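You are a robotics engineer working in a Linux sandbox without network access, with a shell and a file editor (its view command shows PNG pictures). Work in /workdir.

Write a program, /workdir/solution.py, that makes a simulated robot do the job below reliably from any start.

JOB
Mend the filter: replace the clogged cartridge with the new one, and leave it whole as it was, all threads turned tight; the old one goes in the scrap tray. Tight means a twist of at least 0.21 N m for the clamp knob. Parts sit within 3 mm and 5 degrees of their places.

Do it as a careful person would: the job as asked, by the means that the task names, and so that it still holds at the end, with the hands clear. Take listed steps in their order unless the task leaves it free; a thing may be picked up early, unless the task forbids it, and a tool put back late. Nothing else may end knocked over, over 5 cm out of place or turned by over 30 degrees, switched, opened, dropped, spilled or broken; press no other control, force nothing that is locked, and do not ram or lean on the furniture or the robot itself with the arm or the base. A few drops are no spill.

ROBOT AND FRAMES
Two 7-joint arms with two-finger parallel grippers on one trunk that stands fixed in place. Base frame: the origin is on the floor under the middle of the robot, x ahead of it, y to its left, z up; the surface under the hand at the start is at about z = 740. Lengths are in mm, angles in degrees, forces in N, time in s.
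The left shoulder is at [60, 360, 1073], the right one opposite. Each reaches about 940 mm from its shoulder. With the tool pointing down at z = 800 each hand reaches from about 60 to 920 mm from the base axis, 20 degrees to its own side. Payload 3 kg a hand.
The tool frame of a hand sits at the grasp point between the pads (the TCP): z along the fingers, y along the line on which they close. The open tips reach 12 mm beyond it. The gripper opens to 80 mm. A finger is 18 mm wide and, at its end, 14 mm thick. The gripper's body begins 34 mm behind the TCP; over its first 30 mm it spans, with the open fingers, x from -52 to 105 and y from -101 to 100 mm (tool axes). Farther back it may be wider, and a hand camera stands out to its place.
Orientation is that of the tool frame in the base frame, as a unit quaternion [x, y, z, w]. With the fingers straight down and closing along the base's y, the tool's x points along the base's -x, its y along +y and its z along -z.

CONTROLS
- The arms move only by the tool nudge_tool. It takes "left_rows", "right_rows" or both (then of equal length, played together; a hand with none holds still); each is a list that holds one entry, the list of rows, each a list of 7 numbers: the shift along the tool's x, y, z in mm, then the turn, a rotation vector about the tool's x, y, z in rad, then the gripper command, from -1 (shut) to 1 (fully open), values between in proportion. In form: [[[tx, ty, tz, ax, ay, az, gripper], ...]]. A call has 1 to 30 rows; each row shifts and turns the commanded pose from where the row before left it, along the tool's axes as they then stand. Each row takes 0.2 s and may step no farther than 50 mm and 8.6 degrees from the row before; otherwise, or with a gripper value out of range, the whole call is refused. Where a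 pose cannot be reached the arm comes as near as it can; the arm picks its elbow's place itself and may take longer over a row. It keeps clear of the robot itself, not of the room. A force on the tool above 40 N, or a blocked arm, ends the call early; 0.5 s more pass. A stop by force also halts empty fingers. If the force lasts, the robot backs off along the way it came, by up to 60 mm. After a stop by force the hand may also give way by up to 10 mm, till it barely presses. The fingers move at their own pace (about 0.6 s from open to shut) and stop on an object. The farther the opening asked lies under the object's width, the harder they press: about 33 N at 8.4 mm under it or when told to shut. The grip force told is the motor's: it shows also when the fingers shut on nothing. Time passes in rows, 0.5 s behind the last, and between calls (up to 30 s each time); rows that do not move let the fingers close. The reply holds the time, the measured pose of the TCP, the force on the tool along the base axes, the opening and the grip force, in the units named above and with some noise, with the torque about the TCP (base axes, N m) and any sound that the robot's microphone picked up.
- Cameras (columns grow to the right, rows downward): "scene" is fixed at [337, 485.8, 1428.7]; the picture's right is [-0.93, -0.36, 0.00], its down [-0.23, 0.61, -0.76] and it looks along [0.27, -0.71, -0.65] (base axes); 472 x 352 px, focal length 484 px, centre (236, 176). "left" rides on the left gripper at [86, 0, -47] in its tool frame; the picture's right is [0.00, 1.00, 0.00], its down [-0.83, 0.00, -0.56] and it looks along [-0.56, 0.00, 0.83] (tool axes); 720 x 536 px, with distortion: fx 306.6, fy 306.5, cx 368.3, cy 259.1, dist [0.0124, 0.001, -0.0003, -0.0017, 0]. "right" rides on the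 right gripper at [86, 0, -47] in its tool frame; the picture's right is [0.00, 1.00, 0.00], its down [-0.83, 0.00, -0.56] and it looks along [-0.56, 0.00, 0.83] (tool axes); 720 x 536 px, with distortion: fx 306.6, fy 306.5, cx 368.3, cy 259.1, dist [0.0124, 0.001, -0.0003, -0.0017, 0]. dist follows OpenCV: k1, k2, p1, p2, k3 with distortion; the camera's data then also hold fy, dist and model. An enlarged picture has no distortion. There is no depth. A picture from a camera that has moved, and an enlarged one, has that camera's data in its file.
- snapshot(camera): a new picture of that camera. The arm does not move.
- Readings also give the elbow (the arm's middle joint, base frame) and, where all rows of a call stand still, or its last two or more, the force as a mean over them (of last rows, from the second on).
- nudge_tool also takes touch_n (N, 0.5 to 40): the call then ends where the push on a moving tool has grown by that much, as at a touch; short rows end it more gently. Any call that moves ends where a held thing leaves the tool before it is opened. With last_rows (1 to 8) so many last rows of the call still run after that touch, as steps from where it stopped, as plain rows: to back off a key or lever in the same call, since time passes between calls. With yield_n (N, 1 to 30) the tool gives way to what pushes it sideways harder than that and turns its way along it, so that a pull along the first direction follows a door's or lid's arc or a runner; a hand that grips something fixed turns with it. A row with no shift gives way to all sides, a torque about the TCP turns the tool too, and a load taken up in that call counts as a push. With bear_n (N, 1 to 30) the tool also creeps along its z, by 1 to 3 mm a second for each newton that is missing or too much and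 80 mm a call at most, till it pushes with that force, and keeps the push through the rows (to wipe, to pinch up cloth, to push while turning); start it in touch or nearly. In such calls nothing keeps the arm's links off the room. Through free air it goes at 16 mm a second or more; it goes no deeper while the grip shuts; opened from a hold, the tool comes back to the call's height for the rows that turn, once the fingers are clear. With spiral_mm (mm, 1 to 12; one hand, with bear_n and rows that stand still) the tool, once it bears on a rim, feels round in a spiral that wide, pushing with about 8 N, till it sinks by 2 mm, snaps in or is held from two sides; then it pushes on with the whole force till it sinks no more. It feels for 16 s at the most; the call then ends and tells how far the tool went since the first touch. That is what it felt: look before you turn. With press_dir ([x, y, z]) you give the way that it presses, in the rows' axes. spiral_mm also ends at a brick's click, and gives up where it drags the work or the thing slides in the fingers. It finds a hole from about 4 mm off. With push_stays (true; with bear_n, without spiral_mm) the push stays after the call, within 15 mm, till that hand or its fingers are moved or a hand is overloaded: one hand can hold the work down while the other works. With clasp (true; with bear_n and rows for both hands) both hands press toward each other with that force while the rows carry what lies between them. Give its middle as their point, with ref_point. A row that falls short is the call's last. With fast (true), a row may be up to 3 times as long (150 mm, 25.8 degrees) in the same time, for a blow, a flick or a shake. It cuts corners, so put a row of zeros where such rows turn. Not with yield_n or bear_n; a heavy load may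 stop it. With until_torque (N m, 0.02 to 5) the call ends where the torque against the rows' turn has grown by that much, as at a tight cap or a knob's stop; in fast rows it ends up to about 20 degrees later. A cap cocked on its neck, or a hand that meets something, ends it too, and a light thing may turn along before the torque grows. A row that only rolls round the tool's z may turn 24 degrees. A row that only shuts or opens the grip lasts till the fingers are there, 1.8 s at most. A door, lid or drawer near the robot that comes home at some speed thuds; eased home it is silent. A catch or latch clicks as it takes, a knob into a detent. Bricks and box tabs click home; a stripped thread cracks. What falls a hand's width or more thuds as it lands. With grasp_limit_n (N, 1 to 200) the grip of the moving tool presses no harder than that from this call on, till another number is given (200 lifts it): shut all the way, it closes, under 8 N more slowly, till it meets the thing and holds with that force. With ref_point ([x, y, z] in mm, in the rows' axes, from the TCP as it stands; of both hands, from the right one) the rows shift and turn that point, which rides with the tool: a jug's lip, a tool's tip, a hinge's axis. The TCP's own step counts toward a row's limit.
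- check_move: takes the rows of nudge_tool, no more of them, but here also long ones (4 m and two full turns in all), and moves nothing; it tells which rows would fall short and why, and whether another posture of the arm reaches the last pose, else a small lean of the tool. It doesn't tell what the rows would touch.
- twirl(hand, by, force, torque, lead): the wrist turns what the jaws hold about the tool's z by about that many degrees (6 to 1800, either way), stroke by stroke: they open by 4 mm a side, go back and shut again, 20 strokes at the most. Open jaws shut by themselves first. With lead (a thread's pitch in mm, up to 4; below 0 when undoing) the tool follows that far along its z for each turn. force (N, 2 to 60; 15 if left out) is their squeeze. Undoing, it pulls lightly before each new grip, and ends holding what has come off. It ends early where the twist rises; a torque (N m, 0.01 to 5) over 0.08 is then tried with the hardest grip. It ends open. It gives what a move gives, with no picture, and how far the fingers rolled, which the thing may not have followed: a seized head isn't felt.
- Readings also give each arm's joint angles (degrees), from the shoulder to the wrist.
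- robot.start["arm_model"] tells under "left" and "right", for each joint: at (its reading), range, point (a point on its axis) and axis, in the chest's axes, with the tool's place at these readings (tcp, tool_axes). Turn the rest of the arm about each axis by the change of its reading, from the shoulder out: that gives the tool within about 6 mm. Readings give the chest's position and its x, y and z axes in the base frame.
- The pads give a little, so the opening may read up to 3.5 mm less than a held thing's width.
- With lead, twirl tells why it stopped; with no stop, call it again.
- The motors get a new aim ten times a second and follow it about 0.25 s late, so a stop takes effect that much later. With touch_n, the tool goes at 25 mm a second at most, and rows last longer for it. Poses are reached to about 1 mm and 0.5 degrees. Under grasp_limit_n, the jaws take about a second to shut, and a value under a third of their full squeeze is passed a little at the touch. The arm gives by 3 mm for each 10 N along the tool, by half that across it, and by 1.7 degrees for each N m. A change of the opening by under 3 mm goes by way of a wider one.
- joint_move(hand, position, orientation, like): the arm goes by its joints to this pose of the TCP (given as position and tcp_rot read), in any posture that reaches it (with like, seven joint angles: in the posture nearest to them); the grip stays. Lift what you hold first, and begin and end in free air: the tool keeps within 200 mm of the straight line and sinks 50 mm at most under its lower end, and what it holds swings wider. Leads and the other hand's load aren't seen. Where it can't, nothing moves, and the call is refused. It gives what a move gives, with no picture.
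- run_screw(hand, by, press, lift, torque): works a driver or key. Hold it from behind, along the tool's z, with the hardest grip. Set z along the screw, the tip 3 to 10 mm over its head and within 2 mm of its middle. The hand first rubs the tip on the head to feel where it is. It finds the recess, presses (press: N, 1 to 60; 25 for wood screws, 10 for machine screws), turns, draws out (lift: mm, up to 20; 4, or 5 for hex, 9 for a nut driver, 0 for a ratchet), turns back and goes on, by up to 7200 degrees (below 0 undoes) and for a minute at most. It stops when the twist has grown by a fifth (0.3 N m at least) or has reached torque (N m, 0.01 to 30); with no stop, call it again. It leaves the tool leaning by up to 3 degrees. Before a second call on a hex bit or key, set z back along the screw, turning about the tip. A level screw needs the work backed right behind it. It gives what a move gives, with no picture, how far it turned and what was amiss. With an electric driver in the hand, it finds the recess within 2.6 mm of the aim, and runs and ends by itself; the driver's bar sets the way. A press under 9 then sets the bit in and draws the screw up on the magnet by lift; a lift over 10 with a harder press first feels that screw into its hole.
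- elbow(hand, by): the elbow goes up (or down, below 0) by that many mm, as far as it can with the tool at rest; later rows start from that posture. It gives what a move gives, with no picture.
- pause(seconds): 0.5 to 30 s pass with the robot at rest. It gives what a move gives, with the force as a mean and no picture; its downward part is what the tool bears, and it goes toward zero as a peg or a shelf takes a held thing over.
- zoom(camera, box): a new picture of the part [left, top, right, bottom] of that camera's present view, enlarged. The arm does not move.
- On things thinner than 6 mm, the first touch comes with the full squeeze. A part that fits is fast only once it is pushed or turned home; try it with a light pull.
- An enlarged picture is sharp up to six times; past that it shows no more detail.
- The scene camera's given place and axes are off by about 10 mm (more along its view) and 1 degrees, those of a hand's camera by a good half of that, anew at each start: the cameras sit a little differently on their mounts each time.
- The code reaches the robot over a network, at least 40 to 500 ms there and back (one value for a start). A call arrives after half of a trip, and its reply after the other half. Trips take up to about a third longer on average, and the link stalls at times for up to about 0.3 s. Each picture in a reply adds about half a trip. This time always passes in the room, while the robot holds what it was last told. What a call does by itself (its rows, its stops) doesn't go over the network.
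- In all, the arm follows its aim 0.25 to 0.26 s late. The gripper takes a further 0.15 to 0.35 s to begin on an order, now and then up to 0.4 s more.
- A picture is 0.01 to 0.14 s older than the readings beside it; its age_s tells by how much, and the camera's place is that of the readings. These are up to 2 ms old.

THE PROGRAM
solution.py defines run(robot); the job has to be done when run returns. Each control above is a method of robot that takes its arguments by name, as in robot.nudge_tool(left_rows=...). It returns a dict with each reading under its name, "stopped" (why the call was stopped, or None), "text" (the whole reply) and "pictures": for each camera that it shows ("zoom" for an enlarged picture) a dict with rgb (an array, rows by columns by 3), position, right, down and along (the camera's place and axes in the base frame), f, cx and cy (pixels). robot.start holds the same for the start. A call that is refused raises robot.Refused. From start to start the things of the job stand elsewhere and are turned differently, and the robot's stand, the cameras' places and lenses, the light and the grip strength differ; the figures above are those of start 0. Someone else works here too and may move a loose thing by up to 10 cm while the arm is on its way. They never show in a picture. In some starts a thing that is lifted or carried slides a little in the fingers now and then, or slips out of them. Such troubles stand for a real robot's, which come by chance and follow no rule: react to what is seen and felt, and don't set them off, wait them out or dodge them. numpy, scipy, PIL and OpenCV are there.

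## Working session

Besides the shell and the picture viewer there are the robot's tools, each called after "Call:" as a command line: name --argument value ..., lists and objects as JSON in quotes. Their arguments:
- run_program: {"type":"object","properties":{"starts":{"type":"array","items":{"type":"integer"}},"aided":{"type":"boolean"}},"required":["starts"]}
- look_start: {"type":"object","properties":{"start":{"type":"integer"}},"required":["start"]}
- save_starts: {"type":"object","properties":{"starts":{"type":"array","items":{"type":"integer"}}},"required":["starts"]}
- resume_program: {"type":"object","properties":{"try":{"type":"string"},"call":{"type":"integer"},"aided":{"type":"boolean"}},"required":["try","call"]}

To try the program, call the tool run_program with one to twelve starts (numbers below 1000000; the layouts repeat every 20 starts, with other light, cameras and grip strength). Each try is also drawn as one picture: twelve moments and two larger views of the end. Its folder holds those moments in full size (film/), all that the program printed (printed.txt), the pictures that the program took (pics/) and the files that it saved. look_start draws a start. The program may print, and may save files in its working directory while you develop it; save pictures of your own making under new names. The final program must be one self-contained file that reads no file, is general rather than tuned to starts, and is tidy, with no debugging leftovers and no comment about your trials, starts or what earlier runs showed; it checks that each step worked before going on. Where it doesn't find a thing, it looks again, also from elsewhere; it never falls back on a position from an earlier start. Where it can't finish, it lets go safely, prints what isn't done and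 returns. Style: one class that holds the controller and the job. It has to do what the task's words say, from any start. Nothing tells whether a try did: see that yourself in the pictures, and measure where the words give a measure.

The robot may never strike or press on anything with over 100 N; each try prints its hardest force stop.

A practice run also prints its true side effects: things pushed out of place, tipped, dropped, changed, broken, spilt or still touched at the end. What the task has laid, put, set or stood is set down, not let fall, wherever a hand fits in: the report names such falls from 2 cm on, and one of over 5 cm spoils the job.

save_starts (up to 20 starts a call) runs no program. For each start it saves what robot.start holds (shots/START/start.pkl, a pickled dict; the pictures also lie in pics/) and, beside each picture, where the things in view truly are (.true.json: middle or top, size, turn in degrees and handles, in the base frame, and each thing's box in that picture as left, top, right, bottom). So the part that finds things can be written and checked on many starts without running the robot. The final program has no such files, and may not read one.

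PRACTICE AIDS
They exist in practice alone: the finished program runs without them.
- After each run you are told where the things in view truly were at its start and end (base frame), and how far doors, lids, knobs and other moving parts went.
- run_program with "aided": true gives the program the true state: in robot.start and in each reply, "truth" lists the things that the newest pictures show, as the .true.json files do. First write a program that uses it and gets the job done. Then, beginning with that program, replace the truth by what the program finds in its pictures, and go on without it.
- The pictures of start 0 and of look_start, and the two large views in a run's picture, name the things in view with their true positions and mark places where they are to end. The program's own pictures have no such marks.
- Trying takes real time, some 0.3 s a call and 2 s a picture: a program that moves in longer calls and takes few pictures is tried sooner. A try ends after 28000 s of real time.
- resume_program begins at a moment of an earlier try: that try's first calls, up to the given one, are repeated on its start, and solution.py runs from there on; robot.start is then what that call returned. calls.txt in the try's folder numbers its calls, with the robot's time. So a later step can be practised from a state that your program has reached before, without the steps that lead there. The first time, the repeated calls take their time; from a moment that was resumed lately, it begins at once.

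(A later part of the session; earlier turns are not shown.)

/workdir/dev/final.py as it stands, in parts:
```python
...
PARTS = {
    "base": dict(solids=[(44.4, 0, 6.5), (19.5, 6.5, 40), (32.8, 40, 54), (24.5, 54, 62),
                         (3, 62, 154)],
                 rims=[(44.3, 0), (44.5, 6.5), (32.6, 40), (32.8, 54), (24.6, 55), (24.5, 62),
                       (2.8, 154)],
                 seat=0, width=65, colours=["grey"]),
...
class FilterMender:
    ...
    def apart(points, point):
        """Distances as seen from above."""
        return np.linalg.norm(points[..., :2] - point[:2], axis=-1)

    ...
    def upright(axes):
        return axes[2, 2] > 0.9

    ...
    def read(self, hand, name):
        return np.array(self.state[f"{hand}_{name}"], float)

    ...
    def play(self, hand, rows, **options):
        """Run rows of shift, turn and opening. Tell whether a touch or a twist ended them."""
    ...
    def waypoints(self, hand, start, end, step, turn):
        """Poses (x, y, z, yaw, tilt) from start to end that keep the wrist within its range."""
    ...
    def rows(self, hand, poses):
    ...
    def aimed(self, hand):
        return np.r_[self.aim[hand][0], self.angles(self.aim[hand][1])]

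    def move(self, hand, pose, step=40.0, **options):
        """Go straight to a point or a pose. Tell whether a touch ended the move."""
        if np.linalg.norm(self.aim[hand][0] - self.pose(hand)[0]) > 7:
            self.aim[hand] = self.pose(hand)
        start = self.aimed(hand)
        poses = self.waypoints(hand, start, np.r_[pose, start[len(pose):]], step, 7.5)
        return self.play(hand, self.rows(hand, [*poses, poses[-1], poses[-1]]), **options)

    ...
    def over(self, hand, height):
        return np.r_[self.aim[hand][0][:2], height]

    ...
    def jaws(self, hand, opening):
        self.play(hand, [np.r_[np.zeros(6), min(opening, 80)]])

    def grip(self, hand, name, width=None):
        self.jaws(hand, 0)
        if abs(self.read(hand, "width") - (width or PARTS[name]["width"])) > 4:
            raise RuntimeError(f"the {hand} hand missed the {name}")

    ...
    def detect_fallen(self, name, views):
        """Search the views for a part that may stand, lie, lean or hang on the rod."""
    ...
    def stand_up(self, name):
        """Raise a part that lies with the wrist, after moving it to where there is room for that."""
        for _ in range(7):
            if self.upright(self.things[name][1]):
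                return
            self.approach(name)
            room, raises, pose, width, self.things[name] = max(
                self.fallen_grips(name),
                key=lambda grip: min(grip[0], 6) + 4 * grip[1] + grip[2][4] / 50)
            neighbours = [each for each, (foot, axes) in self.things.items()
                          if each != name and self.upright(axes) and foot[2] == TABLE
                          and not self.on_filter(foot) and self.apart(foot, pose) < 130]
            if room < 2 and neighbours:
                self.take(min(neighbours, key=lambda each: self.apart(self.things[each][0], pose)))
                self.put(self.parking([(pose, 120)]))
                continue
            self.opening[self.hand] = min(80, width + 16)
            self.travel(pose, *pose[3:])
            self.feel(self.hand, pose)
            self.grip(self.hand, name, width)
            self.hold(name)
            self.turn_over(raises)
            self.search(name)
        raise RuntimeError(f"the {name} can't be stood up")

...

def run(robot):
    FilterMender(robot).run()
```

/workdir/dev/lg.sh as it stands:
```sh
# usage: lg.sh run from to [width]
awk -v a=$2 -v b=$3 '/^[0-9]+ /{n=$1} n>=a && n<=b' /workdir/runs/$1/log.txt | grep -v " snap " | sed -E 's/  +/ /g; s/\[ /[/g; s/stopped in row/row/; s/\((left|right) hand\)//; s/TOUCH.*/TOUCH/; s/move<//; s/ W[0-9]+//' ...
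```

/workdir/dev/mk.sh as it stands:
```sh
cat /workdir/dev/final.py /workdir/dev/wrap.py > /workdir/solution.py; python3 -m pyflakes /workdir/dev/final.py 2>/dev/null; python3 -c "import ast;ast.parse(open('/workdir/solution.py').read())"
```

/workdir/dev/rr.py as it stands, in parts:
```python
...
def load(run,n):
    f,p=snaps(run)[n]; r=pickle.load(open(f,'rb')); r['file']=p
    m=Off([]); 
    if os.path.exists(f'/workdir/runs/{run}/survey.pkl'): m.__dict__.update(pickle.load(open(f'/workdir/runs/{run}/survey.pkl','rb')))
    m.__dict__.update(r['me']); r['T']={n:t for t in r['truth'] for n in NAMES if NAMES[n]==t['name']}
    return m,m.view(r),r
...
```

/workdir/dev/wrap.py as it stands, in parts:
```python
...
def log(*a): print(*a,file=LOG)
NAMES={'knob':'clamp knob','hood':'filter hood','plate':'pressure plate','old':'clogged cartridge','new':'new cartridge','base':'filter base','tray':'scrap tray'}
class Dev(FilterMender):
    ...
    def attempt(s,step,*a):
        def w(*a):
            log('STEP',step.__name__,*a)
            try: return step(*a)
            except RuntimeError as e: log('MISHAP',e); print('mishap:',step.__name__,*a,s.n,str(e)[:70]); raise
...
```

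```bash
cd /workdir/dev; python3 - <<'E'
s=open('final.py').read()
s=s.replace("key=lambda grip: min(grip[0], 6) + 4 * grip[1] + grip[2][4] / 50)","key=lambda grip: min(grip[0], 8) + 7 * (grip[1] and grip[0] > 3) + grip[2][4] / 50)")
open('final.py','w').write(s)
w=open('wrap.py').read()
w=w.replace("def run(robot):","""    def detect_fallen(s,name,views):
        r=super().detect_fallen(name,views); t=s.T.get(NAMES[name],{}); f,a=s.things[name]
        log('   fallen',name,len(views),r,f+a[:,2]*PARTS[name]['solids'][-1][2]/2,'axis',a[:,2].round(2).tolist(),'TRUE',t.get('centre'),t.get('tilt'),t.get('n')); return r
    def fallen_grips(s,name):
        g=list(super().fallen_grips(name))
        for x in sorted(g,key=lambda g:-(min(g[0],8)+7*(g[1] and g[0]>3)+g[2][4]/50))[:2]: log('   grip',round(x[0],1),*x[1:4])
        return g
    def plan_hold(s):
        r=super().plan_hold(); log('   plan',r); return r
    drops=None; phase=None
    def travel(s,point,yaw,tilt=0.):
        if s.drops is None:
            b=s.things['base'][0]; k=min(PLAN,key=lambda k:np.hypot(*(b[:2]-k)))
            s.drops={(n,p):l for n,p,l in PLAN[k]} if np.hypot(*(b[:2]-k))<5 else {}; log('DROPS',s.drops); s.rng=np.random.default_rng(int(b[0]*100))
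        key=s.held and (s.held[0],s.phase)
        if key in s.drops and s.apart(s.aim[s.hand][0],point)>60 and s.upright(s.things[s.held[0]][1]):
            lean=s.drops.pop(key); h=s.hand; log('INJECT',key,lean)
            if lean: s.move(h,np.r_[s.over(h,s.aim[h][0][2]+10),s.aimed(h)[3],-lean])
            st=s.aimed(h); rows=s.rows(h,s.waypoints(h,st,np.r_[point[:2],st[2:]],20,7.5)); k=max(1,int(s.rng.uniform(.45,.75)*len(rows)))
            for r in rows[max(k-3,0):]: r[6]=80
            s.play(h,rows[:k+1]); s.jaws(h,0); raise RuntimeError('injected drop')
        return super().travel(point,yaw,tilt)
PLAN={}
def run(robot):""")
w=w.replace("log('STEP',step.__name__,*a)","log('STEP',step.__name__,*a); s.phase=step.__name__")
open('wrap.py','w').write(w)
E
cat > plan1.py <<'E'
PLAN.update({(636,-99):[('new','remove',25),('plate','mount',0)],
(626,21):[('hood','remove',25),('knob','mount',0)],
(553,-66):[('knob','remove',25),('old','scrap',25)],
(621,43):[('plate','remove',25),('hood','mount',0)],
(642,131):[('old','scrap',0),('knob','mount',25)],
(539.5,46):[('hood','mount',25),('knob','remove',0)],
(611,287):[('new','mount',0),('plate','mount',25)],
(557,2.5):[('knob','remove',0),('hood','remove',0),('plate','remove',0)],
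(584,179):[('new','mount',25)],
(484,-109):[('knob','mount',25)],
(623.4,-96.6):[('hood','mount',25)],
})
E
sh mk.sh; cat plan1.py >> ../solution.py; python3 -c "import ast;ast.parse(open('/workdir/solution.py').read())"
```

```text
(no output)
```

Call:
run_program --starts '[100,111,113,114,117,119,108,101,102,105,109,110]' --aided true

```text
start 100: the program ran to its end; ended at 635 s after 197 calls; force stops 0; side effects: mf new on the floor; picture: runs/021_start100/film.png
truly, at the start (base frame, mm): filter base middle [636.0, -99.0, 817.0], turned -97.0 degrees; new cartridge middle [590.0, 100.0, 770.0], turned 17.0 degrees; filter hood middle [636.0, -99.0, 839.0], turned -97.0 degrees; clamp knob middle [636.0, -99.0, 897.0], turned -97.0 degrees; scrap top [565.0, -255.0, 744.0], turned -90.0 degrees; dropping funnel middle [552.0, -500.0, 846.0], turned -90.0 degrees; yellow thermometer middle [630.0, -500.0, 861.0], turned -90.0 degrees; leaflet middle [840.0, -16.0, 873.0], turned -88.0 degrees; scrap tray middle [565.0, -255.0, 754.0], turned -90.0 degrees; bulb condenser middle [716.0, -500.0, 850.0], turned -90.0 degrees; glassware holder middle [630.0, -500.0, 782.0], turned -90.0 degrees
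truly, at the end (base frame, mm): filter base middle [636.0, -99.0, 817.0], turned -97.0 degrees; new cartridge middle [-1.0, -467.0, 21.0], turned -60.0 degrees; filter hood middle [636.0, -99.0, 839.0], turned -97.0 degrees; clamp knob middle [636.0, -99.0, 897.0], turned -97.0 degrees; scrap top [565.0, -255.0, 744.0], turned -90.0 degrees; dropping funnel middle [552.0, -500.0, 846.0], turned -90.0 degrees; leaflet middle [840.0, -16.0, 873.0], turned -88.0 degrees; yellow thermometer middle [630.0, -500.0, 861.0], turned -90.0 degrees; bulb condenser middle [716.0, -500.0, 850.0], turned -90.0 degrees
mishap: remove knob 39 injected drop
Gave up: the new is nowhere to be seen. Not done: taking off the knob, taking off the hood, taking off the plate, scrapping the clogged cartridge, fitting the new cartridge, putting back the plate, putting back the hood, putting back the knob, tightening the knob.

start 111: the program ran to its end; ended at 723 s after 291 calls; force stops 0; side effects: mf hood on the floor; picture: runs/021_start111/film.png
truly, at the start (base frame, mm): filter base middle [626.0, 21.0, 817.0], turned -166.0 degrees; new cartridge middle [593.0, 123.0, 770.0], turned -25.0 degrees; filter hood middle [626.0, 21.0, 839.0], turned -166.0 degrees; clamp knob middle [626.0, 21.0, 897.0], turned -166.0 degrees; scrap top [565.0, -155.0, 744.0], turned -90.0 degrees; dropping funnel middle [552.0, -400.0, 846.0], turned -90.0 degrees; yellow thermometer middle [630.0, -400.0, 861.0], turned -90.0 degrees; scrap tray middle [565.0, -155.0, 754.0], turned -90.0 degrees; bulb condenser middle [716.0, -400.0, 850.0], turned -90.0 degrees; glassware holder middle [630.0, -400.0, 782.0], turned -90.0 degrees
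truly, at the end (base frame, mm): filter base middle [626.0, 21.0, 817.0], turned -166.0 degrees; new cartridge middle [681.0, -86.0, 770.0], turned -118.0 degrees; pressure plate middle [626.0, 21.0, 866.0], turned -166.0 degrees; filter hood middle [193.0, 539.0, 29.0], turned 107.0 degrees; clamp knob middle [619.0, 141.0, 754.0], turned 128.0 degrees; clogged cartridge middle [626.0, 21.0, 825.0], turned -166.0 degrees; scrap top [565.0, -155.0, 744.0], turned -90.0 degrees; dropping funnel middle [552.0, -400.0, 846.0], turned -90.0 degrees; yellow thermometer middle [630.0, -400.0, 861.0], turned -90.0 degrees; leaflet middle [842.0, -29.0, 873.0], turned -99.0 degrees; bulb condenser middle [716.0, -400.0, 850.0], turned -90.0 degrees; scrap tray middle [565.0, -155.0, 754.0], turned -90.0 degrees
mishap: remove hood 129 the right hand can't reach
Gave up: the hood is nowhere to be seen. Not done: taking off the hood, taking off the plate, scrapping the clogged cartridge, fitting the new cartridge, putting back the plate, putting back the hood, putting back the knob, tightening the knob.

start 113: the program ran to its end; ended at 938 s after 344 calls; force stops 0; side effects: mf old on the floor; mf old was dropped, not set down; picture: runs/021_start113/film.png
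truly, at the start (base frame, mm): filter base middle [554.0, -66.0, 817.0], turned -143.0 degrees; new cartridge middle [590.0, 99.0, 770.0], turned 171.0 degrees; filter hood middle [554.0, -66.0, 839.0], turned -143.0 degrees; clamp knob middle [554.0, -66.0, 897.0], turned -143.0 degrees; scrap top [515.0, -205.0, 744.0], turned -90.0 degrees; yellow thermometer middle [580.0, -450.0, 861.0], turned -90.0 degrees; dropping funnel middle [502.0, -450.0, 846.0], turned -90.0 degrees; bulb condenser middle [666.0, -450.0, 850.0], turned -90.0 degrees; leaflet middle [744.0, -35.0, 873.0], turned -94.0 degrees; glassware holder middle [580.0, -450.0, 782.0], turned -90.0 degrees; scrap tray middle [515.0, -205.0, 754.0], turned -90.0 degrees
truly, at the end (base frame, mm): filter base middle [555.0, -64.0, 817.0], turned -143.0 degrees; new cartridge middle [651.0, -325.0, 770.0], turned -137.0 degrees; pressure plate middle [590.0, 140.0, 751.0], turned -145.0 degrees; filter hood middle [499.0, 68.0, 784.0], turned -160.0 degrees; clamp knob middle [610.0, 31.0, 754.0], turned 3.0 degrees; clogged cartridge middle [277.0, -182.0, 21.0], turned 93.0 degrees; scrap top [515.0, -205.0, 744.0], turned -90.0 degrees; leaflet middle [744.0, -35.0, 873.0], turned -94.0 degrees; dropping funnel middle [502.0, -450.0, 846.0], turned -90.0 degrees; yellow thermometer middle [580.0, -450.0, 861.0], turned -90.0 degrees; bulb condenser middle [666.0, -450.0, 850.0], turned -90.0 degrees; glassware holder middle [580.0, -450.0, 782.0], turned -90.0 degrees
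mishap: remove knob 120 injected drop
mishap: scrap 186 injected drop
Gave up: the old is nowhere to be seen. Not done: scrapping the clogged cartridge, fitting the new cartridge, putting back the plate, putting back the hood, putting back the knob, tightening the knob.

start 114: the program ran to its end; ended at 131 s after 54 calls; force stops 0; side effects: none; picture: runs/021_start114/film.png
truly, at the start (base frame, mm): filter base middle [621.0, 43.0, 817.0], turned -144.0 degrees; new cartridge middle [630.0, 151.0, 770.0], turned 3.0 degrees; filter hood middle [621.0, 43.0, 839.0], turned -144.0 degrees; clamp knob middle [621.0, 43.0, 897.0], turned -144.0 degrees; scrap top [515.0, -105.0, 744.0], turned -90.0 degrees; yellow thermometer middle [580.0, -350.0, 861.0], turned -90.0 degrees; dropping funnel middle [502.0, -350.0, 846.0], turned -90.0 degrees; bulb condenser middle [666.0, -350.0, 850.0], turned -90.0 degrees; scrap tray middle [515.0, -105.0, 754.0], turned -90.0 degrees; glassware holder middle [580.0, -350.0, 782.0], turned -90.0 degrees
truly, at the end (base frame, mm): filter base middle [621.0, 43.0, 817.0], turned -144.0 degrees; new cartridge middle [630.0, 151.0, 770.0], turned 3.0 degrees; filter hood middle [621.0, 43.0, 839.0], turned -144.0 degrees; clamp knob middle [621.0, 43.0, 897.0], turned -144.0 degrees; scrap top [515.0, -105.0, 744.0], turned -90.0 degrees; leaflet middle [808.0, 89.0, 873.0], turned -88.0 degrees
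mishap: remove knob 25 the right hand can't reach
mishap: remove knob 29 the right hand can't reach
mishap: remove knob 33 the right hand can't reach
mishap: remove knob 37 the right hand can't reach
mishap: remove knob 41 the right hand can't reach
mishap: remove knob 45 the right hand can't reach
mishap: remove knob 49 the right hand can't reach
mishap: remove knob 53 the right hand can't reach
Gave up: the right hand can't reach. Not done: taking off the knob, taking off the hood, taking off the plate, scrapping the clogged cartridge, fitting the new cartridge, putting back the plate, putting back the hood, putting back the knob, tightening the knob.

start 117: the program ran to its end; ended at 141 s after 70 calls; force stops 0; side effects: none; picture: runs/021_start117/film.png
truly, at the start (base frame, mm): filter base middle [642.0, 130.0, 817.0], turned -78.0 degrees; new cartridge middle [523.0, 196.0, 770.0], turned -105.0 degrees; filter hood middle [642.0, 130.0, 839.0], turned -78.0 degrees; clamp knob middle [642.0, 130.0, 897.0], turned -78.0 degrees; scrap top [565.0, -105.0, 744.0], turned -90.0 degrees; yellow thermometer middle [630.0, -350.0, 861.0], turned -90.0 degrees; dropping funnel middle [552.0, -350.0, 846.0], turned -90.0 degrees; bulb condenser middle [716.0, -350.0, 850.0], turned -90.0 degrees; scrap tray middle [565.0, -105.0, 754.0], turned -90.0 degrees; glassware holder middle [630.0, -350.0, 782.0], turned -90.0 degrees; leaflet middle [816.0, 125.0, 873.0], turned -88.0 degrees
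truly, at the end (base frame, mm): filter base middle [642.0, 130.0, 817.0], turned -78.0 degrees; new cartridge middle [540.0, 118.0, 761.0], turned -158.0 degrees; filter hood middle [642.0, 130.0, 839.0], turned -78.0 degrees; clamp knob middle [642.0, 130.0, 897.0], turned -78.0 degrees; scrap top [565.0, -105.0, 744.0], turned -90.0 degrees; leaflet middle [816.0, 125.0, 873.0], turned -88.0 degrees; scrap tray middle [565.0, -105.0, 754.0], turned -90.0 degrees
mishap: remove knob 36 the right hand was stopped: stopped in row 7 (right hand): the held th
mishap: remove knob 57 the right hand can't reach
mishap: remove knob 59 the right hand can't reach
mishap: remove knob 61 the right hand can't reach
mishap: remove knob 63 the right hand can't reach
mishap: remove knob 65 the right hand can't reach
mishap: remove knob 67 the right hand can't reach
mishap: remove knob 69 the right hand can't reach
Gave up: the right hand can't reach. Not done: taking off the knob, taking off the hood, taking off the plate, scrapping the clogged cartridge, fitting the new cartridge, putting back the plate, putting back the hood, putting back the knob, tightening the knob.

start 119: the program ran to its end; ended at 1067 s after 437 calls; force stops 0; side effects: none; picture: runs/021_start119/film.png
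truly, at the start (base frame, mm): filter base middle [540.0, 46.0, 817.0], turned -108.0 degrees; new cartridge middle [649.0, 157.0, 770.0], turned 90.0 degrees; filter hood middle [540.0, 46.0, 839.0], turned -108.0 degrees; clamp knob middle [540.0, 46.0, 897.0], turned -108.0 degrees; scrap top [567.0, -124.0, 744.0], turned 129.0 degrees; scrap tray middle [567.0, -124.0, 754.0], turned 129.0 degrees; leaflet middle [823.0, -176.0, 873.0], turned -88.0 degrees; hose plug middle [305.0, 415.0, 747.0], turned -180.0 degrees; hose plug middle [350.0, 450.0, 747.0], turned -180.0 degrees; hose plug middle [395.0, 495.0, 747.0], turned -180.0 degrees
truly, at the end (base frame, mm): filter base middle [543.0, 46.0, 817.0], turned -107.0 degrees; new cartridge middle [543.0, 46.0, 825.0], turned 91.0 degrees; pressure plate middle [543.0, 46.0, 866.0], turned -139.0 degrees; filter hood middle [765.0, 142.0, 769.0], turned -92.0 degrees; clamp knob middle [611.0, 0.0, 754.0], turned 86.0 degrees; clogged cartridge middle [569.0, -124.0, 774.0], turned -104.0 degrees; scrap top [567.0, -124.0, 744.0], turned 129.0 degrees; dropping funnel middle [502.0, -550.0, 846.0], turned -90.0 degrees; yellow thermometer middle [580.0, -550.0, 861.0], turned -90.0 degrees; leaflet middle [823.0, -176.0, 873.0], turned -88.0 degrees; bulb condenser middle [666.0, -550.0, 850.0], turned -90.0 degrees
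mishap: remove knob 99 injected drop
mishap: remove plate 145 the left hand was stopped: stopped in row 2 (left hand): the held thin
mishap: mount hood 234 injected drop
mishap: mount hood 310 the left hand can't reach
mishap: mount hood 337 the left hand was stopped: stopped in row 26 (left hand): the held thi
mishap: mount hood 386 the left hand can't reach
mishap: mount hood 432 the left hand can't reach
mishap: mount hood 434 the left hand can't reach
mishap: mount hood 436 the left hand can't reach
Gave up: the left hand can't reach. Not done: putting back the hood, putting back the knob, tightening the knob.

start 108: the program ran to its end; ended at 872 s after 388 calls; force stops 0; side effects: none; picture: runs/021_start108/film.png
truly, at the start (base frame, mm): filter base middle [612.0, 286.0, 817.0], turned -111.0 degrees; new cartridge middle [524.0, 57.0, 770.0], turned 74.0 degrees; filter hood middle [612.0, 286.0, 839.0], turned -111.0 degrees; clamp knob middle [612.0, 286.0, 897.0], turned -111.0 degrees; scrap top [565.0, -155.0, 744.0], turned -90.0 degrees; scrap tray middle [565.0, -155.0, 754.0], turned -90.0 degrees; hose plug middle [355.0, 565.0, 747.0], turned -180.0 degrees; hose plug middle [400.0, 600.0, 747.0], turned -180.0 degrees
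truly, at the end (base frame, mm): filter base middle [610.0, 288.0, 817.0], turned -108.0 degrees; filter hood middle [611.0, 289.0, 839.0], turned -108.0 degrees; clamp knob middle [610.0, 288.0, 897.0], turned -110.0 degrees; clogged cartridge middle [567.0, -156.0, 774.0], turned -103.0 degrees; scrap top [565.0, -155.0, 744.0], turned -90.0 degrees; dropping funnel middle [552.0, -400.0, 846.0], turned -90.0 degrees; yellow thermometer middle [630.0, -400.0, 861.0], turned -90.0 degrees; bulb condenser middle [716.0, -400.0, 850.0], turned -90.0 degrees
mishap: mount new 173 injected drop
mishap: mount plate 228 injected drop
The filter is mended.

start 101: the program ran to its end; ended at 5115 s after 1691 calls; force stops 0; side effects: none; picture: runs/021_start101/film.png
truly, at the start (base frame, mm): filter base middle [556.0, 2.0, 817.0], turned -141.0 degrees; new cartridge middle [651.0, 118.0, 770.0], turned 84.0 degrees; filter hood middle [556.0, 2.0, 839.0], turned -141.0 degrees; clamp knob middle [556.0, 2.0, 897.0], turned -141.0 degrees; scrap top [565.0, -205.0, 744.0], turned -90.0 degrees; yellow thermometer middle [630.0, -450.0, 861.0], turned -90.0 degrees; dropping funnel middle [552.0, -450.0, 846.0], turned -90.0 degrees; leaflet middle [868.0, 137.0, 873.0], turned -91.0 degrees; scrap tray middle [565.0, -205.0, 754.0], turned -90.0 degrees; bulb condenser middle [716.0, -450.0, 850.0], turned -90.0 degrees
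truly, at the end (base frame, mm): filter base middle [558.0, 1.0, 817.0], turned -141.0 degrees; new cartridge middle [558.0, 2.0, 825.0], turned 96.0 degrees; filter hood middle [558.0, 1.0, 839.0], turned -28.0 degrees; clamp knob middle [624.0, 136.0, 754.0], turned -134.0 degrees; clogged cartridge middle [563.0, -205.0, 774.0], turned -146.0 degrees; scrap top [565.0, -205.0, 744.0], turned -90.0 degrees; scrap tray middle [565.0, -205.0, 754.0], turned -90.0 degrees; yellow thermometer middle [630.0, -450.0, 861.0], turned -90.0 degrees; dropping funnel middle [552.0, -450.0, 846.0], turned -90.0 degrees; bulb condenser middle [716.0, -450.0, 850.0], turned -90.0 degrees; hose plug middle [355.0, 515.0, 747.0], turned -180.0 degrees; leaflet middle [868.0, 137.0, 873.0], turned -91.0 degrees; hose plug middle [400.0, 550.0, 747.0], turned -180.0 degrees; hose plug middle [445.0, 595.0, 747.0], turned -180.0 degrees
mishap: remove knob 99 injected drop
mishap: remove hood 125 injected drop
mishap: remove plate 153 injected drop
mishap: mount knob 457 the knob can't be stood up
mishap: mount knob 633 the knob can't be stood up
mishap: mount knob 809 the knob can't be stood up
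mishap: mount knob 986 the knob can't be stood up
mishap: mount knob 1162 the knob can't be stood up
mishap: mount knob 1338 the knob can't be stood up
mishap: mount knob 1514 the knob can't be stood up
mishap: mount knob 1690 the knob can't be stood up
Gave up: the knob can't be stood up. Not done: putting back the knob, tightening the knob.

start 102: the program ran to its end; ended at 647 s after 223 calls; force stops 0; side effects: none; picture: runs/021_start102/film.png
truly, at the start (base frame, mm): filter base middle [584.0, 180.0, 817.0], turned -109.0 degrees; new cartridge middle [609.0, 36.0, 770.0], turned -79.0 degrees; filter hood middle [584.0, 180.0, 839.0], turned -109.0 degrees; clamp knob middle [584.0, 180.0, 897.0], turned -109.0 degrees; scrap top [565.0, -155.0, 744.0], turned -90.0 degrees; scrap tray middle [565.0, -155.0, 754.0], turned -90.0 degrees
truly, at the end (base frame, mm): filter base middle [588.0, 183.0, 817.0], turned -111.0 degrees; new cartridge middle [609.0, 36.0, 770.0], turned -79.0 degrees; filter hood middle [588.0, 183.0, 839.0], turned -110.0 degrees; clamp knob middle [588.0, 183.0, 903.0], turned 132.0 degrees; scrap top [565.0, -155.0, 744.0], turned -90.0 degrees; dropping funnel middle [552.0, -400.0, 846.0], turned -90.0 degrees; yellow thermometer middle [630.0, -400.0, 861.0], turned -90.0 degrees; bulb condenser middle [716.0, -400.0, 850.0], turned -90.0 degrees; hose plug middle [355.0, 565.0, 747.0], turned -180.0 degrees
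mishap: remove knob 34 the right hand can't reach
mishap: remove knob 54 the right hand can't reach
mishap: remove knob 74 the right hand can't reach
mishap: remove knob 92 the right hand can't reach
mishap: remove knob 167 the knob is stuck
mishap: remove knob 183 the right hand can't reach
mishap: remove knob 200 the right hand can't reach
mishap: remove knob 217 the right hand can't reach
Gave up: the right hand can't reach. Not done: taking off the knob, taking off the hood, taking off the plate, scrapping the clogged cartridge, fitting the new cartridge, putting back the plate, putting back the hood, putting back the knob, tightening the knob.

start 105: the program ran to its end; ended at 691 s after 312 calls; force stops 0; side effects: none; picture: runs/021_start105/film.png
truly, at the start (base frame, mm): filter base middle [484.0, -109.0, 817.0], turned -55.0 degrees; new cartridge middle [618.0, -106.0, 770.0], turned 74.0 degrees; filter hood middle [484.0, -109.0, 839.0], turned -55.0 degrees; clamp knob middle [484.0, -109.0, 897.0], turned -55.0 degrees; scrap top [515.0, -255.0, 744.0], turned -90.0 degrees; yellow thermometer middle [580.0, -500.0, 861.0], turned -90.0 degrees; dropping funnel middle [502.0, -500.0, 846.0], turned -90.0 degrees; bulb condenser middle [666.0, -500.0, 850.0], turned -90.0 degrees; scrap tray middle [515.0, -255.0, 754.0], turned -90.0 degrees; glassware holder middle [580.0, -500.0, 782.0], turned -90.0 degrees; leaflet middle [831.0, -107.0, 873.0], turned -91.0 degrees
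truly, at the end (base frame, mm): filter base middle [486.0, -106.0, 817.0], turned -54.0 degrees; new cartridge middle [486.0, -106.0, 825.0], turned 109.0 degrees; pressure plate middle [486.0, -106.0, 866.0], turned -163.0 degrees; filter hood middle [487.0, -105.0, 839.0], turned -53.0 degrees; clamp knob middle [434.0, -77.0, 758.0], turned 159.0 degrees; clogged cartridge middle [516.0, -254.0, 774.0], turned -56.0 degrees; scrap top [515.0, -255.0, 744.0], turned -90.0 degrees; scrap tray middle [515.0, -255.0, 754.0], turned -90.0 degrees; leaflet middle [831.0, -107.0, 873.0], turned -91.0 degrees; dropping funnel middle [502.0, -500.0, 846.0], turned -90.0 degrees
mishap: mount plate 183 the plate isn't between the fingers
mishap: mount knob 248 injected drop
mishap: mount knob 268 something is in the right hand's way
mishap: mount knob 275 something is in the right hand's way
mishap: mount knob 282 something is in the right hand's way
mishap: mount knob 289 something is in the right hand's way
mishap: mount knob 296 something is in the right hand's way
mishap: mount knob 303 something is in the right hand's way
mishap: mount knob 310 something is in the right hand's way
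Gave up: something is in the right hand's way. Not done: putting back the knob, tightening the knob.

start 109: the program ran to its end; ended at 961 s after 409 calls; force stops 0; side effects: none; picture: runs/021_start109/film.png
truly, at the start (base frame, mm): filter base middle [623.0, -97.0, 817.0], turned -57.0 degrees; new cartridge middle [460.0, -3.0, 770.0], turned 65.0 degrees; filter hood middle [623.0, -97.0, 839.0], turned -57.0 degrees; clamp knob middle [623.0, -97.0, 897.0], turned -57.0 degrees; scrap top [515.0, -255.0, 744.0], turned -90.0 degrees; dropping funnel middle [502.0, -500.0, 846.0], turned -90.0 degrees; scrap tray middle [515.0, -255.0, 754.0], turned -90.0 degrees; yellow thermometer middle [580.0, -500.0, 861.0], turned -90.0 degrees; bulb condenser middle [666.0, -500.0, 850.0], turned -90.0 degrees; glassware holder middle [580.0, -500.0, 782.0], turned -90.0 degrees
truly, at the end (base frame, mm): filter base middle [626.0, -96.0, 817.0], turned -60.0 degrees; filter hood middle [626.0, -97.0, 839.0], turned -48.0 degrees; clamp knob middle [626.0, -96.0, 897.0], turned 136.0 degrees; clogged cartridge middle [516.0, -256.0, 774.0], turned -54.0 degrees; scrap top [515.0, -256.0, 744.0], turned -90.0 degrees; dropping funnel middle [502.0, -500.0, 846.0], turned -90.0 degrees; yellow thermometer middle [580.0, -500.0, 861.0], turned -90.0 degrees; bulb condenser middle [666.0, -500.0, 850.0], turned -90.0 degrees; scrap tray middle [515.0, -256.0, 754.0], turned -90.0 degrees; glassware holder middle [580.0, -500.0, 782.0], turned -90.0 degrees
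mishap: mount hood 211 injected drop
mishap: mount hood 235 the right hand can't reach
The filter is mended.

start 110: the program ran to its end; ended at 746 s after 356 calls; force stops 0; side effects: none; picture: runs/021_start110/film.png
truly, at the start (base frame, mm): filter base middle [554.0, 55.0, 817.0], turned -168.0 degrees; new cartridge middle [506.0, 224.0, 770.0], turned -110.0 degrees; filter hood middle [554.0, 55.0, 839.0], turned -168.0 degrees; clamp knob middle [554.0, 55.0, 897.0], turned -168.0 degrees; scrap top [515.0, -205.0, 744.0], turned -90.0 degrees; yellow thermometer middle [580.0, -450.0, 861.0], turned -90.0 degrees; dropping funnel middle [502.0, -450.0, 846.0], turned -90.0 degrees; bulb condenser middle [666.0, -450.0, 850.0], turned -90.0 degrees; scrap tray middle [515.0, -205.0, 754.0], turned -90.0 degrees
truly, at the end (base frame, mm): filter base middle [550.0, 53.0, 817.0], turned -168.0 degrees; filter hood middle [550.0, 52.0, 839.0], turned -168.0 degrees; clamp knob middle [550.0, 53.0, 897.0], turned 21.0 degrees; clogged cartridge middle [518.0, -205.0, 774.0], turned -169.0 degrees; scrap top [515.0, -205.0, 744.0], turned -90.0 degrees; dropping funnel middle [502.0, -450.0, 846.0], turned -90.0 degrees; yellow thermometer middle [580.0, -450.0, 861.0], turned -90.0 degrees; bulb condenser middle [666.0, -450.0, 850.0], turned -90.0 degrees; glassware holder middle [580.0, -450.0, 782.0], turned -90.0 degrees
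The filter is mended.
```

```bash
cd /workdir/runs; for r in 021_*; do echo $r $(grep -E "^[0-9]+ t[0-9]+ W" $r/log.txt | tail -1 | cut -c1-22); done; cd ../dev; echo ---114; sh lg.sh 021_start114 21 30 260; echo ---102; sh lg.sh 021_start102 21 38 260
```

```text
021_start100 197 t635 W895 let_go<r
021_start101 1691 t5115 W5694 let_g
021_start102 223 t646 W1113 move<go
021_start105 312 t691 W1178 move<le
021_start108 388 t872 W1755 move<go
021_start109 409 t961 W1915 move<go
021_start110 356 t746 W1595 move<go
021_start111 291 t723 W1218 let_go<
021_start113 344 t938 W1546 let_go<
021_start114 54 t131 W164 let_go<ru
021_start117 70 t141 W188 let_go<ru
021_start119 437 t1067 W1626 let_go
---114
21 t36 go_high<lookouts r [618.3 -120.1 1060.8] [140. -0.] F [-0.2 0.3 0.2] Tz -0.02 w 80.0
 match base old plate hood knob strict 0.8 0.89 OK [621.7 42.6 740. ]
 match new strict 0.93 0.99 OK [629.8 150.4 740. ]
 tray True [515. -105. 740.] ERR [0. 0. 0.] tilt 0
STEP remove knob
23 t49 go_high<hold_base r [419.7 -399.9 1149.7] [0. 0.] F [-0.3 -0.7 0. ] Tz 0.0 w 80.0
24 check ['left_rows'] every row is in reach
 plan ('left', np.float64(-69.46654316682182), True)
DROPS {('plate', 'remove'): 25, ('hood', 'mount'): 0}
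25 t54 travel<travel r [619.7 136.9 1151.1] [40. 0.] F [0.4 0. -0.3] Tz 0.02 w 58.3 right hand out of reach, approached as far as the arm can: row 15 (row 15: the arm is stre
MISHAP the right hand can't reach
RECOVER set() ['old', 'plate', 'hood', 'knob']
26 t56 let_go<recover<recover r [619.7 136.7 1151.2] [40. 0.] F [-0.3 -0.1 -0.1] Tz 0.01 w 58.3
STEP remove knob
27 t60 go_high<hold_base r [423. -403.4 1150.1] [0. 0.] F [-0.3 -0.5 -0. ] Tz 0.01 w 58.3
28 check ['left_rows'] every row is in reach
 plan ('left', np.float64(-69.46654316682182), True)
29 t64 travel<travel r [624.9 133.4 1149.7] [41. 0.] F [0.9 -0.6 -1.2] Tz 0.0 w 58.3 right hand out of reach, approached as far as the arm can: row 15 (row 15: the arm is stre
MISHAP the right hand can't reach
RECOVER set() ['old', 'plate', 'hood', 'knob']
30 t66 let_go<recover<recover r [624.4 133.5 1149.8] [41. 0.] F [-0. 0.2 -0.1] Tz -0.02 w 58.3
STEP remove knob
---102
21 t42 go_high<lookouts r [621. -119.7 1060. ] [140. -0.] F [-0.1 0.4 -0.3] Tz -0.02 w 80.1
 match base old plate hood knob strict 0.72 0.88 OK [584.5 180.5 740. ]
 match new strict 0.84 0.99 OK [609.2 36.1 740. ]
 tray True [565. -155. 740.] ERR [-0. 0. 0.] tilt 0
STEP remove knob
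23 t55 go_high<hold_base r [420.6 -399.7 1148.1] [0. 0.] F [-0.3 -0.4 0. ] Tz 0.05 w 80.1
24 check ['left_rows'] every row is in reach
 plan ('left', np.float64(-53.89088111560622), False)
25 t60 hold_base<unscrew l [550.2 228.5 1064.3] [126. -82.] F [-0. -0.2 -0.4] Tz 0.01 w 79.9
26 t67 feel<hold_base l [551.6 225.3 917.8] [126. -82.] F [0.2 -0.4 0.9] Tz -0.01 w 79.9
27 t71 feel<hold_base l [550.8 227.7 865.1] [126. -82.] F [0. -0. -0.1] Tz 0.0 w 79.9
 match base old plate hood knob 0.74 0.84 OK [585.1 180. 740. ]
 locate base True [585.1 180. 740. ] ERR [1.1 -0. 0. ] tilt 0
29 t75 feel<hold_base l [569.2 202. 814.9] [126. -82.] F [0.4 -0. -0.2] Tz 0.01 w 79.9
30 t78 feel<hold_base l [579.9 187.2 793.4] [126. -82.] F [-0.1 -0.1 -0.2] Tz -0.02 w 79.9
31 t80 settle<hold_base l [581.3 184.7 794.3] [126. -82.] F [-0.1 -0.1 -0.3] Tz 0.0 w 79.9
32 t81 settle<hold_base l [580.5 186.8 794.2] [126. -82.] F [0.1 0. -0.1] Tz 0.0 w 79.9
33 t83 jaws<grip<hold_base l [580.4 186.6 794.2] [126. -82.] F [0.1 0.1 0.2] Tz -0.03 w 65.5
DROPS {('new', 'mount'): 25}
34 t88 travel<travel r [583.3 176.1 1150.5] [150. 0.] F [-0.3 -0.7 -0.4] Tz -0.01 w 40.1 right hand out of reach, approached as far as the arm can: row 21 (row 21: the arm is stre
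MISHAP the right hand can't reach
RECOVER set() ['old', 'plate', 'hood', 'knob']
35 t91 let_go<recover<recover r [583.3 176. 1150.4] [150. 0.] F [0.1 0. -0.1] Tz -0.01 w 40.1
36 t96 go_high<free_base r [419.4 -400.6 1151.3] [-0. -0.] F [-0.4 -0.5 -0.4] Tz 0.0 w 40.1
37 t98 jaws<free_base<let_go l [580.3 186.6 794.2] [126. -82.] F [0. 0.1 -0.1] Tz -0.02 w 79.8
38 t101 free_base<let_go l [550.1 228.1 863.8] [126. -82.] F [-0. 0.3 0. ] Tz 0.0 w 79.8
```

```bash
cd /workdir/dev; echo ---111; sh lg.sh 021_start111 124 140 200; echo ---117; sh lg.sh 021_start117 30 58 200; echo ---108;  grep -A0 -E "INJECT|fallen|grip " ../runs/021_start108/log.txt | grep -v "^[0-9]" | cut -c1-200;  echo ---109;  grep -A0 -E "INJECT|fallen|  grip |MISHAP" ../runs/021_start109/log.txt | grep -v "^[0-9]" | cut -c1-200
```

```text
---111
124 t296 jaws<grip<take r [626.9 19.9 867.6] [4. -0.] F [-0. -0. -0.1] Tz -0.03 w 56.8
125 t298 take<remove r [627. 20.1 879.7] [4. -0.] F [0. 0.2 -1.1] Tz 0.0 w 56.8
126 t301 take<remove r [627.3 20.9 997.2] [4. -0.] F [-0.1 -0.2 -1.5] Tz 0.01 w 56.8
 match hood 0.9 0.94 OK [626.8 20.4 924.4]
 load hood [0.2 -0.4 72.8] ERR [0.8 -0.6 0.4] tilt 0
INJECT ('hood', 'remove') 25
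128 t304 travel<lower r [627.1 21. 1006.9] [4. -25.] F [0.1 -0.7 -1.2] Tz 0.0 w 56.8
129 t306 travel<lower<put r [577.9 134.1 1007.1] [4. -25.] F [-0.5 -0.2 -0.3] Tz 0.0 w 80.1 right hand out of reach, approached as far as the arm can: row 7 (row 7: the arm is stretc heard: thud
MISHAP the right hand can't reach
RECOVER {'hood'} ['old', 'plate']
130 t308 let_go<recover<recover r [577.8 133.9 1007.2] [4. -25.] F [-0.1 -0. 0.1] Tz -0.01 w 80.1 heard: thud, thud
131 t311 travel<travel r [545.1 215.7 1007.9] [35. 0.] F [0.1 0.2 -0. ] Tz 0.01 w 80.1
132 t317 lower<let_go r [545.9 215.5 860.9] [35. 0.] F [-0.5 0.1 -0.2] Tz -0.01 w 80.1
133 t320 lower<let_go r [546. 215.2 821.2] [35. 0.] F [-0.1 0. 0.1] Tz 0.02 w 80.1
134 t323 lower<let_go r [546.2 215.3 809.6] [35. 0.] F [-0. 0.1 0.1] Tz -0.01 w 80.1
135 t324 jaws<release<let_go r [546.2 215.3 809.7] [35. 0.] F [-0.3 -0.1 0.2] Tz 0.0 w 80.1
136 t327 release<let_go r [545.5 215.3 938.5] [35. 0.] F [0. 0.3 -0.2] Tz -0.02 w 80.1
137 t329 go_high<lookouts r [545.4 215.8 1062.6] [35. 0.] F [0.1 0.3 0.4] Tz -0.02 w 80.1
138 t332 go_high<lookouts r [478.3 -169.6 1121.1] [-0. 0.] F [-0.3 -0.8 0.1] Tz 0.01 w 80.1
140 t334 go_high<lookouts r [559.3 -58.8 1072.1] [-55. 0.] F [0.1 0.2 0. ] Tz -0.01 w 80.1
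---117
 match new 0.87 0.94 OK [523.4 194.8 740. ]
31 t64 settle<take r [523.3 194.4 807.3] [5. 0.] F [-0.4 -0.1 0. ] Tz 0.0 w 58.3
32 t66 jaws<grip<take r [523.3 194.4 807.4] [5. 0.] F [-0.1 0.1 0.1] Tz 0.02 w 40.0
33 t69 take<hold_base r [522.9 194.2 818.6] [5. 0.] F [0. -0.3 -0. ] Tz 0.02 w 40.0
34 t73 take<hold_base r [523.2 193.9 990.6] [5. 0.] F [-0.1 -0. -0.2] Tz -0.06 w 40.0
 match new 0.79 1.0 OK [523.5 193.1 923.4]
 load new [0.1 -0.8 67.2] ERR [0.5 -0.9 0.4] tilt 0
36 t75 travel<travel r [527.3 86.9 991.1] [-2. 0.] F [0.2 -0.8 -0.1] Tz -0.01 w 0.2 heard: thud row 7 : the held thing left the tool; the commanded pose is now the
MISHAP the right hand was stopped: row 7 : the held thing left the tool; the commanded pose is now the measured one
RECOVER {'new'} ['old', 'plate', 'hood', 'knob']
37 t77 let_go<recover<recover r [526.7 88.2 990.7] [-2. 0.] F [-0.2 -0. 0.2] Tz 0.0 w 0.2
38 t78 jaws<release<let_go r [526.7 88.2 990.7] [-2. 0.] F [0.1 -0.1 -0.2] Tz -0.02 w 15.9
39 t80 release<let_go r [526.6 88.2 990.7] [-2. 0.] F [-0.1 -0.1 -0.4] Tz 0.02 w 15.9
40 t81 go_high<lookouts r [524.7 88. 1057.5] [-2. 0.] F [-0. -0.1 0.4] Tz 0.03 w 15.9
41 t84 go_high<lookouts r [480.9 -170.8 1120.2] [-0. -0.] F [0.1 -0.5 0.4] Tz -0.01 w 15.9
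43 t86 go_high<lookouts r [559.8 -60.1 1070.3] [-55. 0.] F [0.2 0.3 0.2] Tz 0.02 w 15.9
45 t89 go_high<lookouts r [498.9 -130.1 1090.5] [5. -25.] F [-0.4 -0.3 0.1] Tz -0.02 w 15.9
47 t93 go_high<lookouts r [560.4 -230.6 1079.6] [80. 15.] F [0.3 0. -0.1] Tz -0.01 w 15.9
49 t96 go_high<lookouts r [620.3 -119.4 1059.9] [140. 0.] F [0.3 -0. 0. ] Tz 0.03 w 15.9
 match new strict 0.86 0.92 OK [551.1 92.1 761.2]
 match new strict 0.86 0.97 OK [551.1 92.1 761.2]
 match new strict 0.75 0.95 OK [529.2 146.7 761.1]
 match new strict 0.76 0.95 OK [529.2 146.7 761.1]
 fallen new 5 True [541.3 120.3 758.2] axis [-0.33, 0.94, -0.1] TRUE [540.0, 118.0, 761.0] 90 50
STEP remove knob
51 t108 go_high<hold_base r [420.5 -399.8 1148.8] [0. -0.] F [-0.3 -0.2 -0.2] Tz 0.0 w 15.9
52 check ['left_rows'] every row is in reach
 plan ('left', np.float64(-61.55581444676807), True)
53 t112 travel<travel r [528.6 153.4 1150.5] [-12. -0.] F [0.3 0.5 -0.1] Tz 0.04 w 58.3
54 t114 travel<travel r [530.3 153.4 937. ] [-12. -0.] F [0.1 0.1 -0.5] Tz 0.02 w 58.3
 match new 0.56 1.0 OK [549.8 93. 761.2]
 locate new True [549.8 93. 761.2] ERR [9.8 -25. 27.2] tilt 90
 grip 7.4 True [535.6 132.3 758. 109.9 -50. ] 40
 grip 8.1 False [531.5 143.5 758. 109.9 -25. ] 40
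56 t116 travel<travel r [529.9 154.9 953.4] [-12. -0.] F [-0.2 0.1 0. ] Tz 0.02 w 56.4
57 t119 travel<travel r [530.5 139.5 952.6] [62. -30.] F [0. 0.5 0.2] Tz -0.04 w 56.4 right hand out of reach, approached as far as the arm can: row 12 (row 12: the arm is stre
MISHAP the right hand can't reach
RECOVER set() ['old', 'plate', 'hood', 'knob']
58 t121 let_go<recover<recover r [530.7 139.5 952.7] [62. -30.] F [-0. -0.1 0.2] Tz -0.01 w 56.4
STEP remove knob
---108
INJECT ('new', 'mount') 0
--
   fallen new 5 True [526.1 158.8 770. ] axis [0.0, 0.0, 1.0] TRUE [526.0, 157.0, 770.0] 0 187
--
INJECT ('plate', 'mount') 25
--
   fallen plate 5 True [558.1 248.5 751. ] axis [0.0, 0.0, 1.0] TRUE [558.0, 247.0, 751.0] 0 242
---109
INJECT ('hood', 'mount') 25
--
MISHAP injected drop
--
   fallen hood 5 True [ 518.6 -151.8  767.7] axis [0.9, -0.43, -0.0] TRUE [519.0, -152.0, 768.0] 90 225
--
   grip 6.9 False [ 484.4 -135.2  767.8  154.1  -50. ] 57
   grip 5.0 False [ 484.4 -135.2  767.8  -25.9    0. ] 57
--
MISHAP the right hand can't reach
--
   fallen hood 5 True [ 503.3 -135.1  768. ] axis [-0.99, 0.14, -0.0] TRUE [503.0, -136.0, 769.0] 90 253
--
   grip 6.6 True [ 473.6 -131.3  767.9  172.1  -50. ] 57
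   grip 7.5 False [ 465.6 -130.2  767.9  172.1  -50. ] 57
--
   fallen hood 5 True [570.9 144.  784. ] axis [0.0, 0.0, 1.0] TRUE [570.0, 143.0, 784.0] 0 279
```

```bash
cd /workdir/dev; cat kin.py | head -50; python3 -c "
import pickle
d=pickle.load(open('/workdir/shots/0/start.pkl','rb'))
import json
print(json.dumps(d['arm_model']['left'])[:1500])"; grep -h -o "out of reach.*" ../runs/021_*/log.txt | cut -c1-120 | sed -E 's/row [0-9]+//g' | sort | uniq -c
```

```text
import pickle,numpy as np,json
from scipy.spatial.transform import Rotation as Rot
np.set_printoptions(precision=0,suppress=True,linewidth=170)
class Arm:
    def __init__(s,m,chest):
        s.at=np.array(m['at']); s.lim=np.array(m['range']); s.pt=np.array(m['point'])+chest; s.ax=np.array(m['axis']); s.ax/=np.linalg.norm(s.ax,axis=1)[:,None]
        s.p=np.array(m['tcp'])+chest; s.R=Rot.from_matrix(np.array(m['tool_axes']).T).as_matrix()
    def fk(s,q):
        R=np.eye(3);t=np.zeros(3);P=[];A=[]
        for i in range(7):
            P.append(R@s.pt[i]+t);A.append(R@s.ax[i])
            Q=Rot.from_rotvec(s.ax[i]*np.radians(q[i]-s.at[i])).as_matrix()
            t=t+R@(s.pt[i]-Q@s.pt[i]);R=R@Q
        return R@s.p+t,R@s.R,np.array(P),np.array(A)
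    def ik(s,p,R,q,n=60,null=0.0):
        q=np.array(q,float); mid=s.lim.mean(1); half=(s.lim[:,1]-s.lim[:,0])/2
        for k in range(n):
            p0,R0,P,A=s.fk(q)
            e=np.r_[(p-p0)/300,Rot.from_matrix(R@R0.T).as_rotvec()]
            J=np.r_[np.cross(A,p0-P).T/300,A.T]
            Ji=J.T@np.linalg.inv(J@J.T+1e-3*np.eye(6))
            d=Ji@e
            if null and k<n-10: d+=(np.eye(7)-Ji@J)@(-null*((q-mid)/half)**3)
            d*=min(1,0.3/max(1e-9,np.abs(d).max()))
            q=np.clip(q+np.degrees(d),s.lim[:,0],s.lim[:,1])
        return q,np.linalg.norm(e)*300
def side(phi,th):
    z=np.array([np.cos(np.radians(phi))*np.cos(np.radians(th)),np.sin(np.radians(phi))*np.cos(np.radians(th)),-np.sin(np.radians(th))])
    y=np.cross(z,[0,0,1]); y/=np.linalg.norm(y); return np.c_[np.cross(y,z),y,z]
if __name__=='__main__':
    st=pickle.load(open('shots/0/start.pkl','rb'))
    a=Arm(st['arm_model']['left'],np.array(st['chest position']))
    rng=np.random.default_rng(0)
    for c in [(636,-99),(484,-108),(556,2),(642,130),(544,151),(612,286),(484,108)]:
        for phi in (-120,-90,-70,-50,-30,-10,10):
            R=side(phi,12); p=np.array([*c,792.]); best=[]
            for k in range(8):
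                q,e=a.ik(p,R,np.clip(a.at+rng.normal(0,1,7)*[30,20,40,20,90,30,90],a.lim[:,0],a.lim[:,1]),60,0.3)
                if e<1: best.append((np.minimum(q-a.lim[:,0],a.lim[:,1]-q).min(),k,q))
            if best:
                m,_,q=max(best); P=a.fk(q)[2]; print(c,phi,int(m),q,'elbow',P[3],'wrist',P[4])
            else: print(c,phi,'none')
{"at": [20.38, 0.12, 4.59, 106.66, -0.01, 73.22, 25.0], "range": [[-164.0, 164.0], [-99.0, 99.0], [-164.0, 164.0], [6.0, 174.0], [-164.0, 164.0], [-33.0, 179.0], [-209.0, 119.0]], "point": [[60.0, 360.0, 0.0], [60.0, 360.0, 0.0], [60.6, 359.8, 316.0], [135.4, 324.9, 315.8], [490.3, 159.7, 283.9], [490.3, 159.7, 283.9], [570.0, 122.5, 176.9]], "axis": [[0.0, 0.0, -1.0], [0.3483, 0.9374, 0.0], [-0.002, 0.0007, -1.0], [0.4222, 0.9065, -0.0002], [-0.8679, 0.4042, 0.2888], [0.4222, 0.9065, 0.0], [0.0, 0.0, 1.0]], "slides": [false, false, false, false, false, false, false], "tcp": [570.0, 122.5, 76.9], "tool_axes": [[-1.0, -0.0003, 0.0], [-0.0003, 1.0, 0.0], [0.0, 0.0, -1.0]]}
      1 out of reach, approached as far as the arm can:  (: joint 1 at its e
      2 out of reach, approached as far as the arm can:  (: joint 1 at its end
      1 out of reach, approached as far as the arm can:  (: joint 3 at its 
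     16 out of reach, approached as far as the arm can:  (: the arm is stre
      2 out of reach, approached as far as the arm can:  (: the arm is stret
      6 out of reach, approached as far as the arm can:  (: the arm is stretc
      1 out of reach, approached as far as the arm can:  (: the arm is stretc heard: thud
      1 out of reach, approached as far as the arm can:  (: the arm is stretch
```

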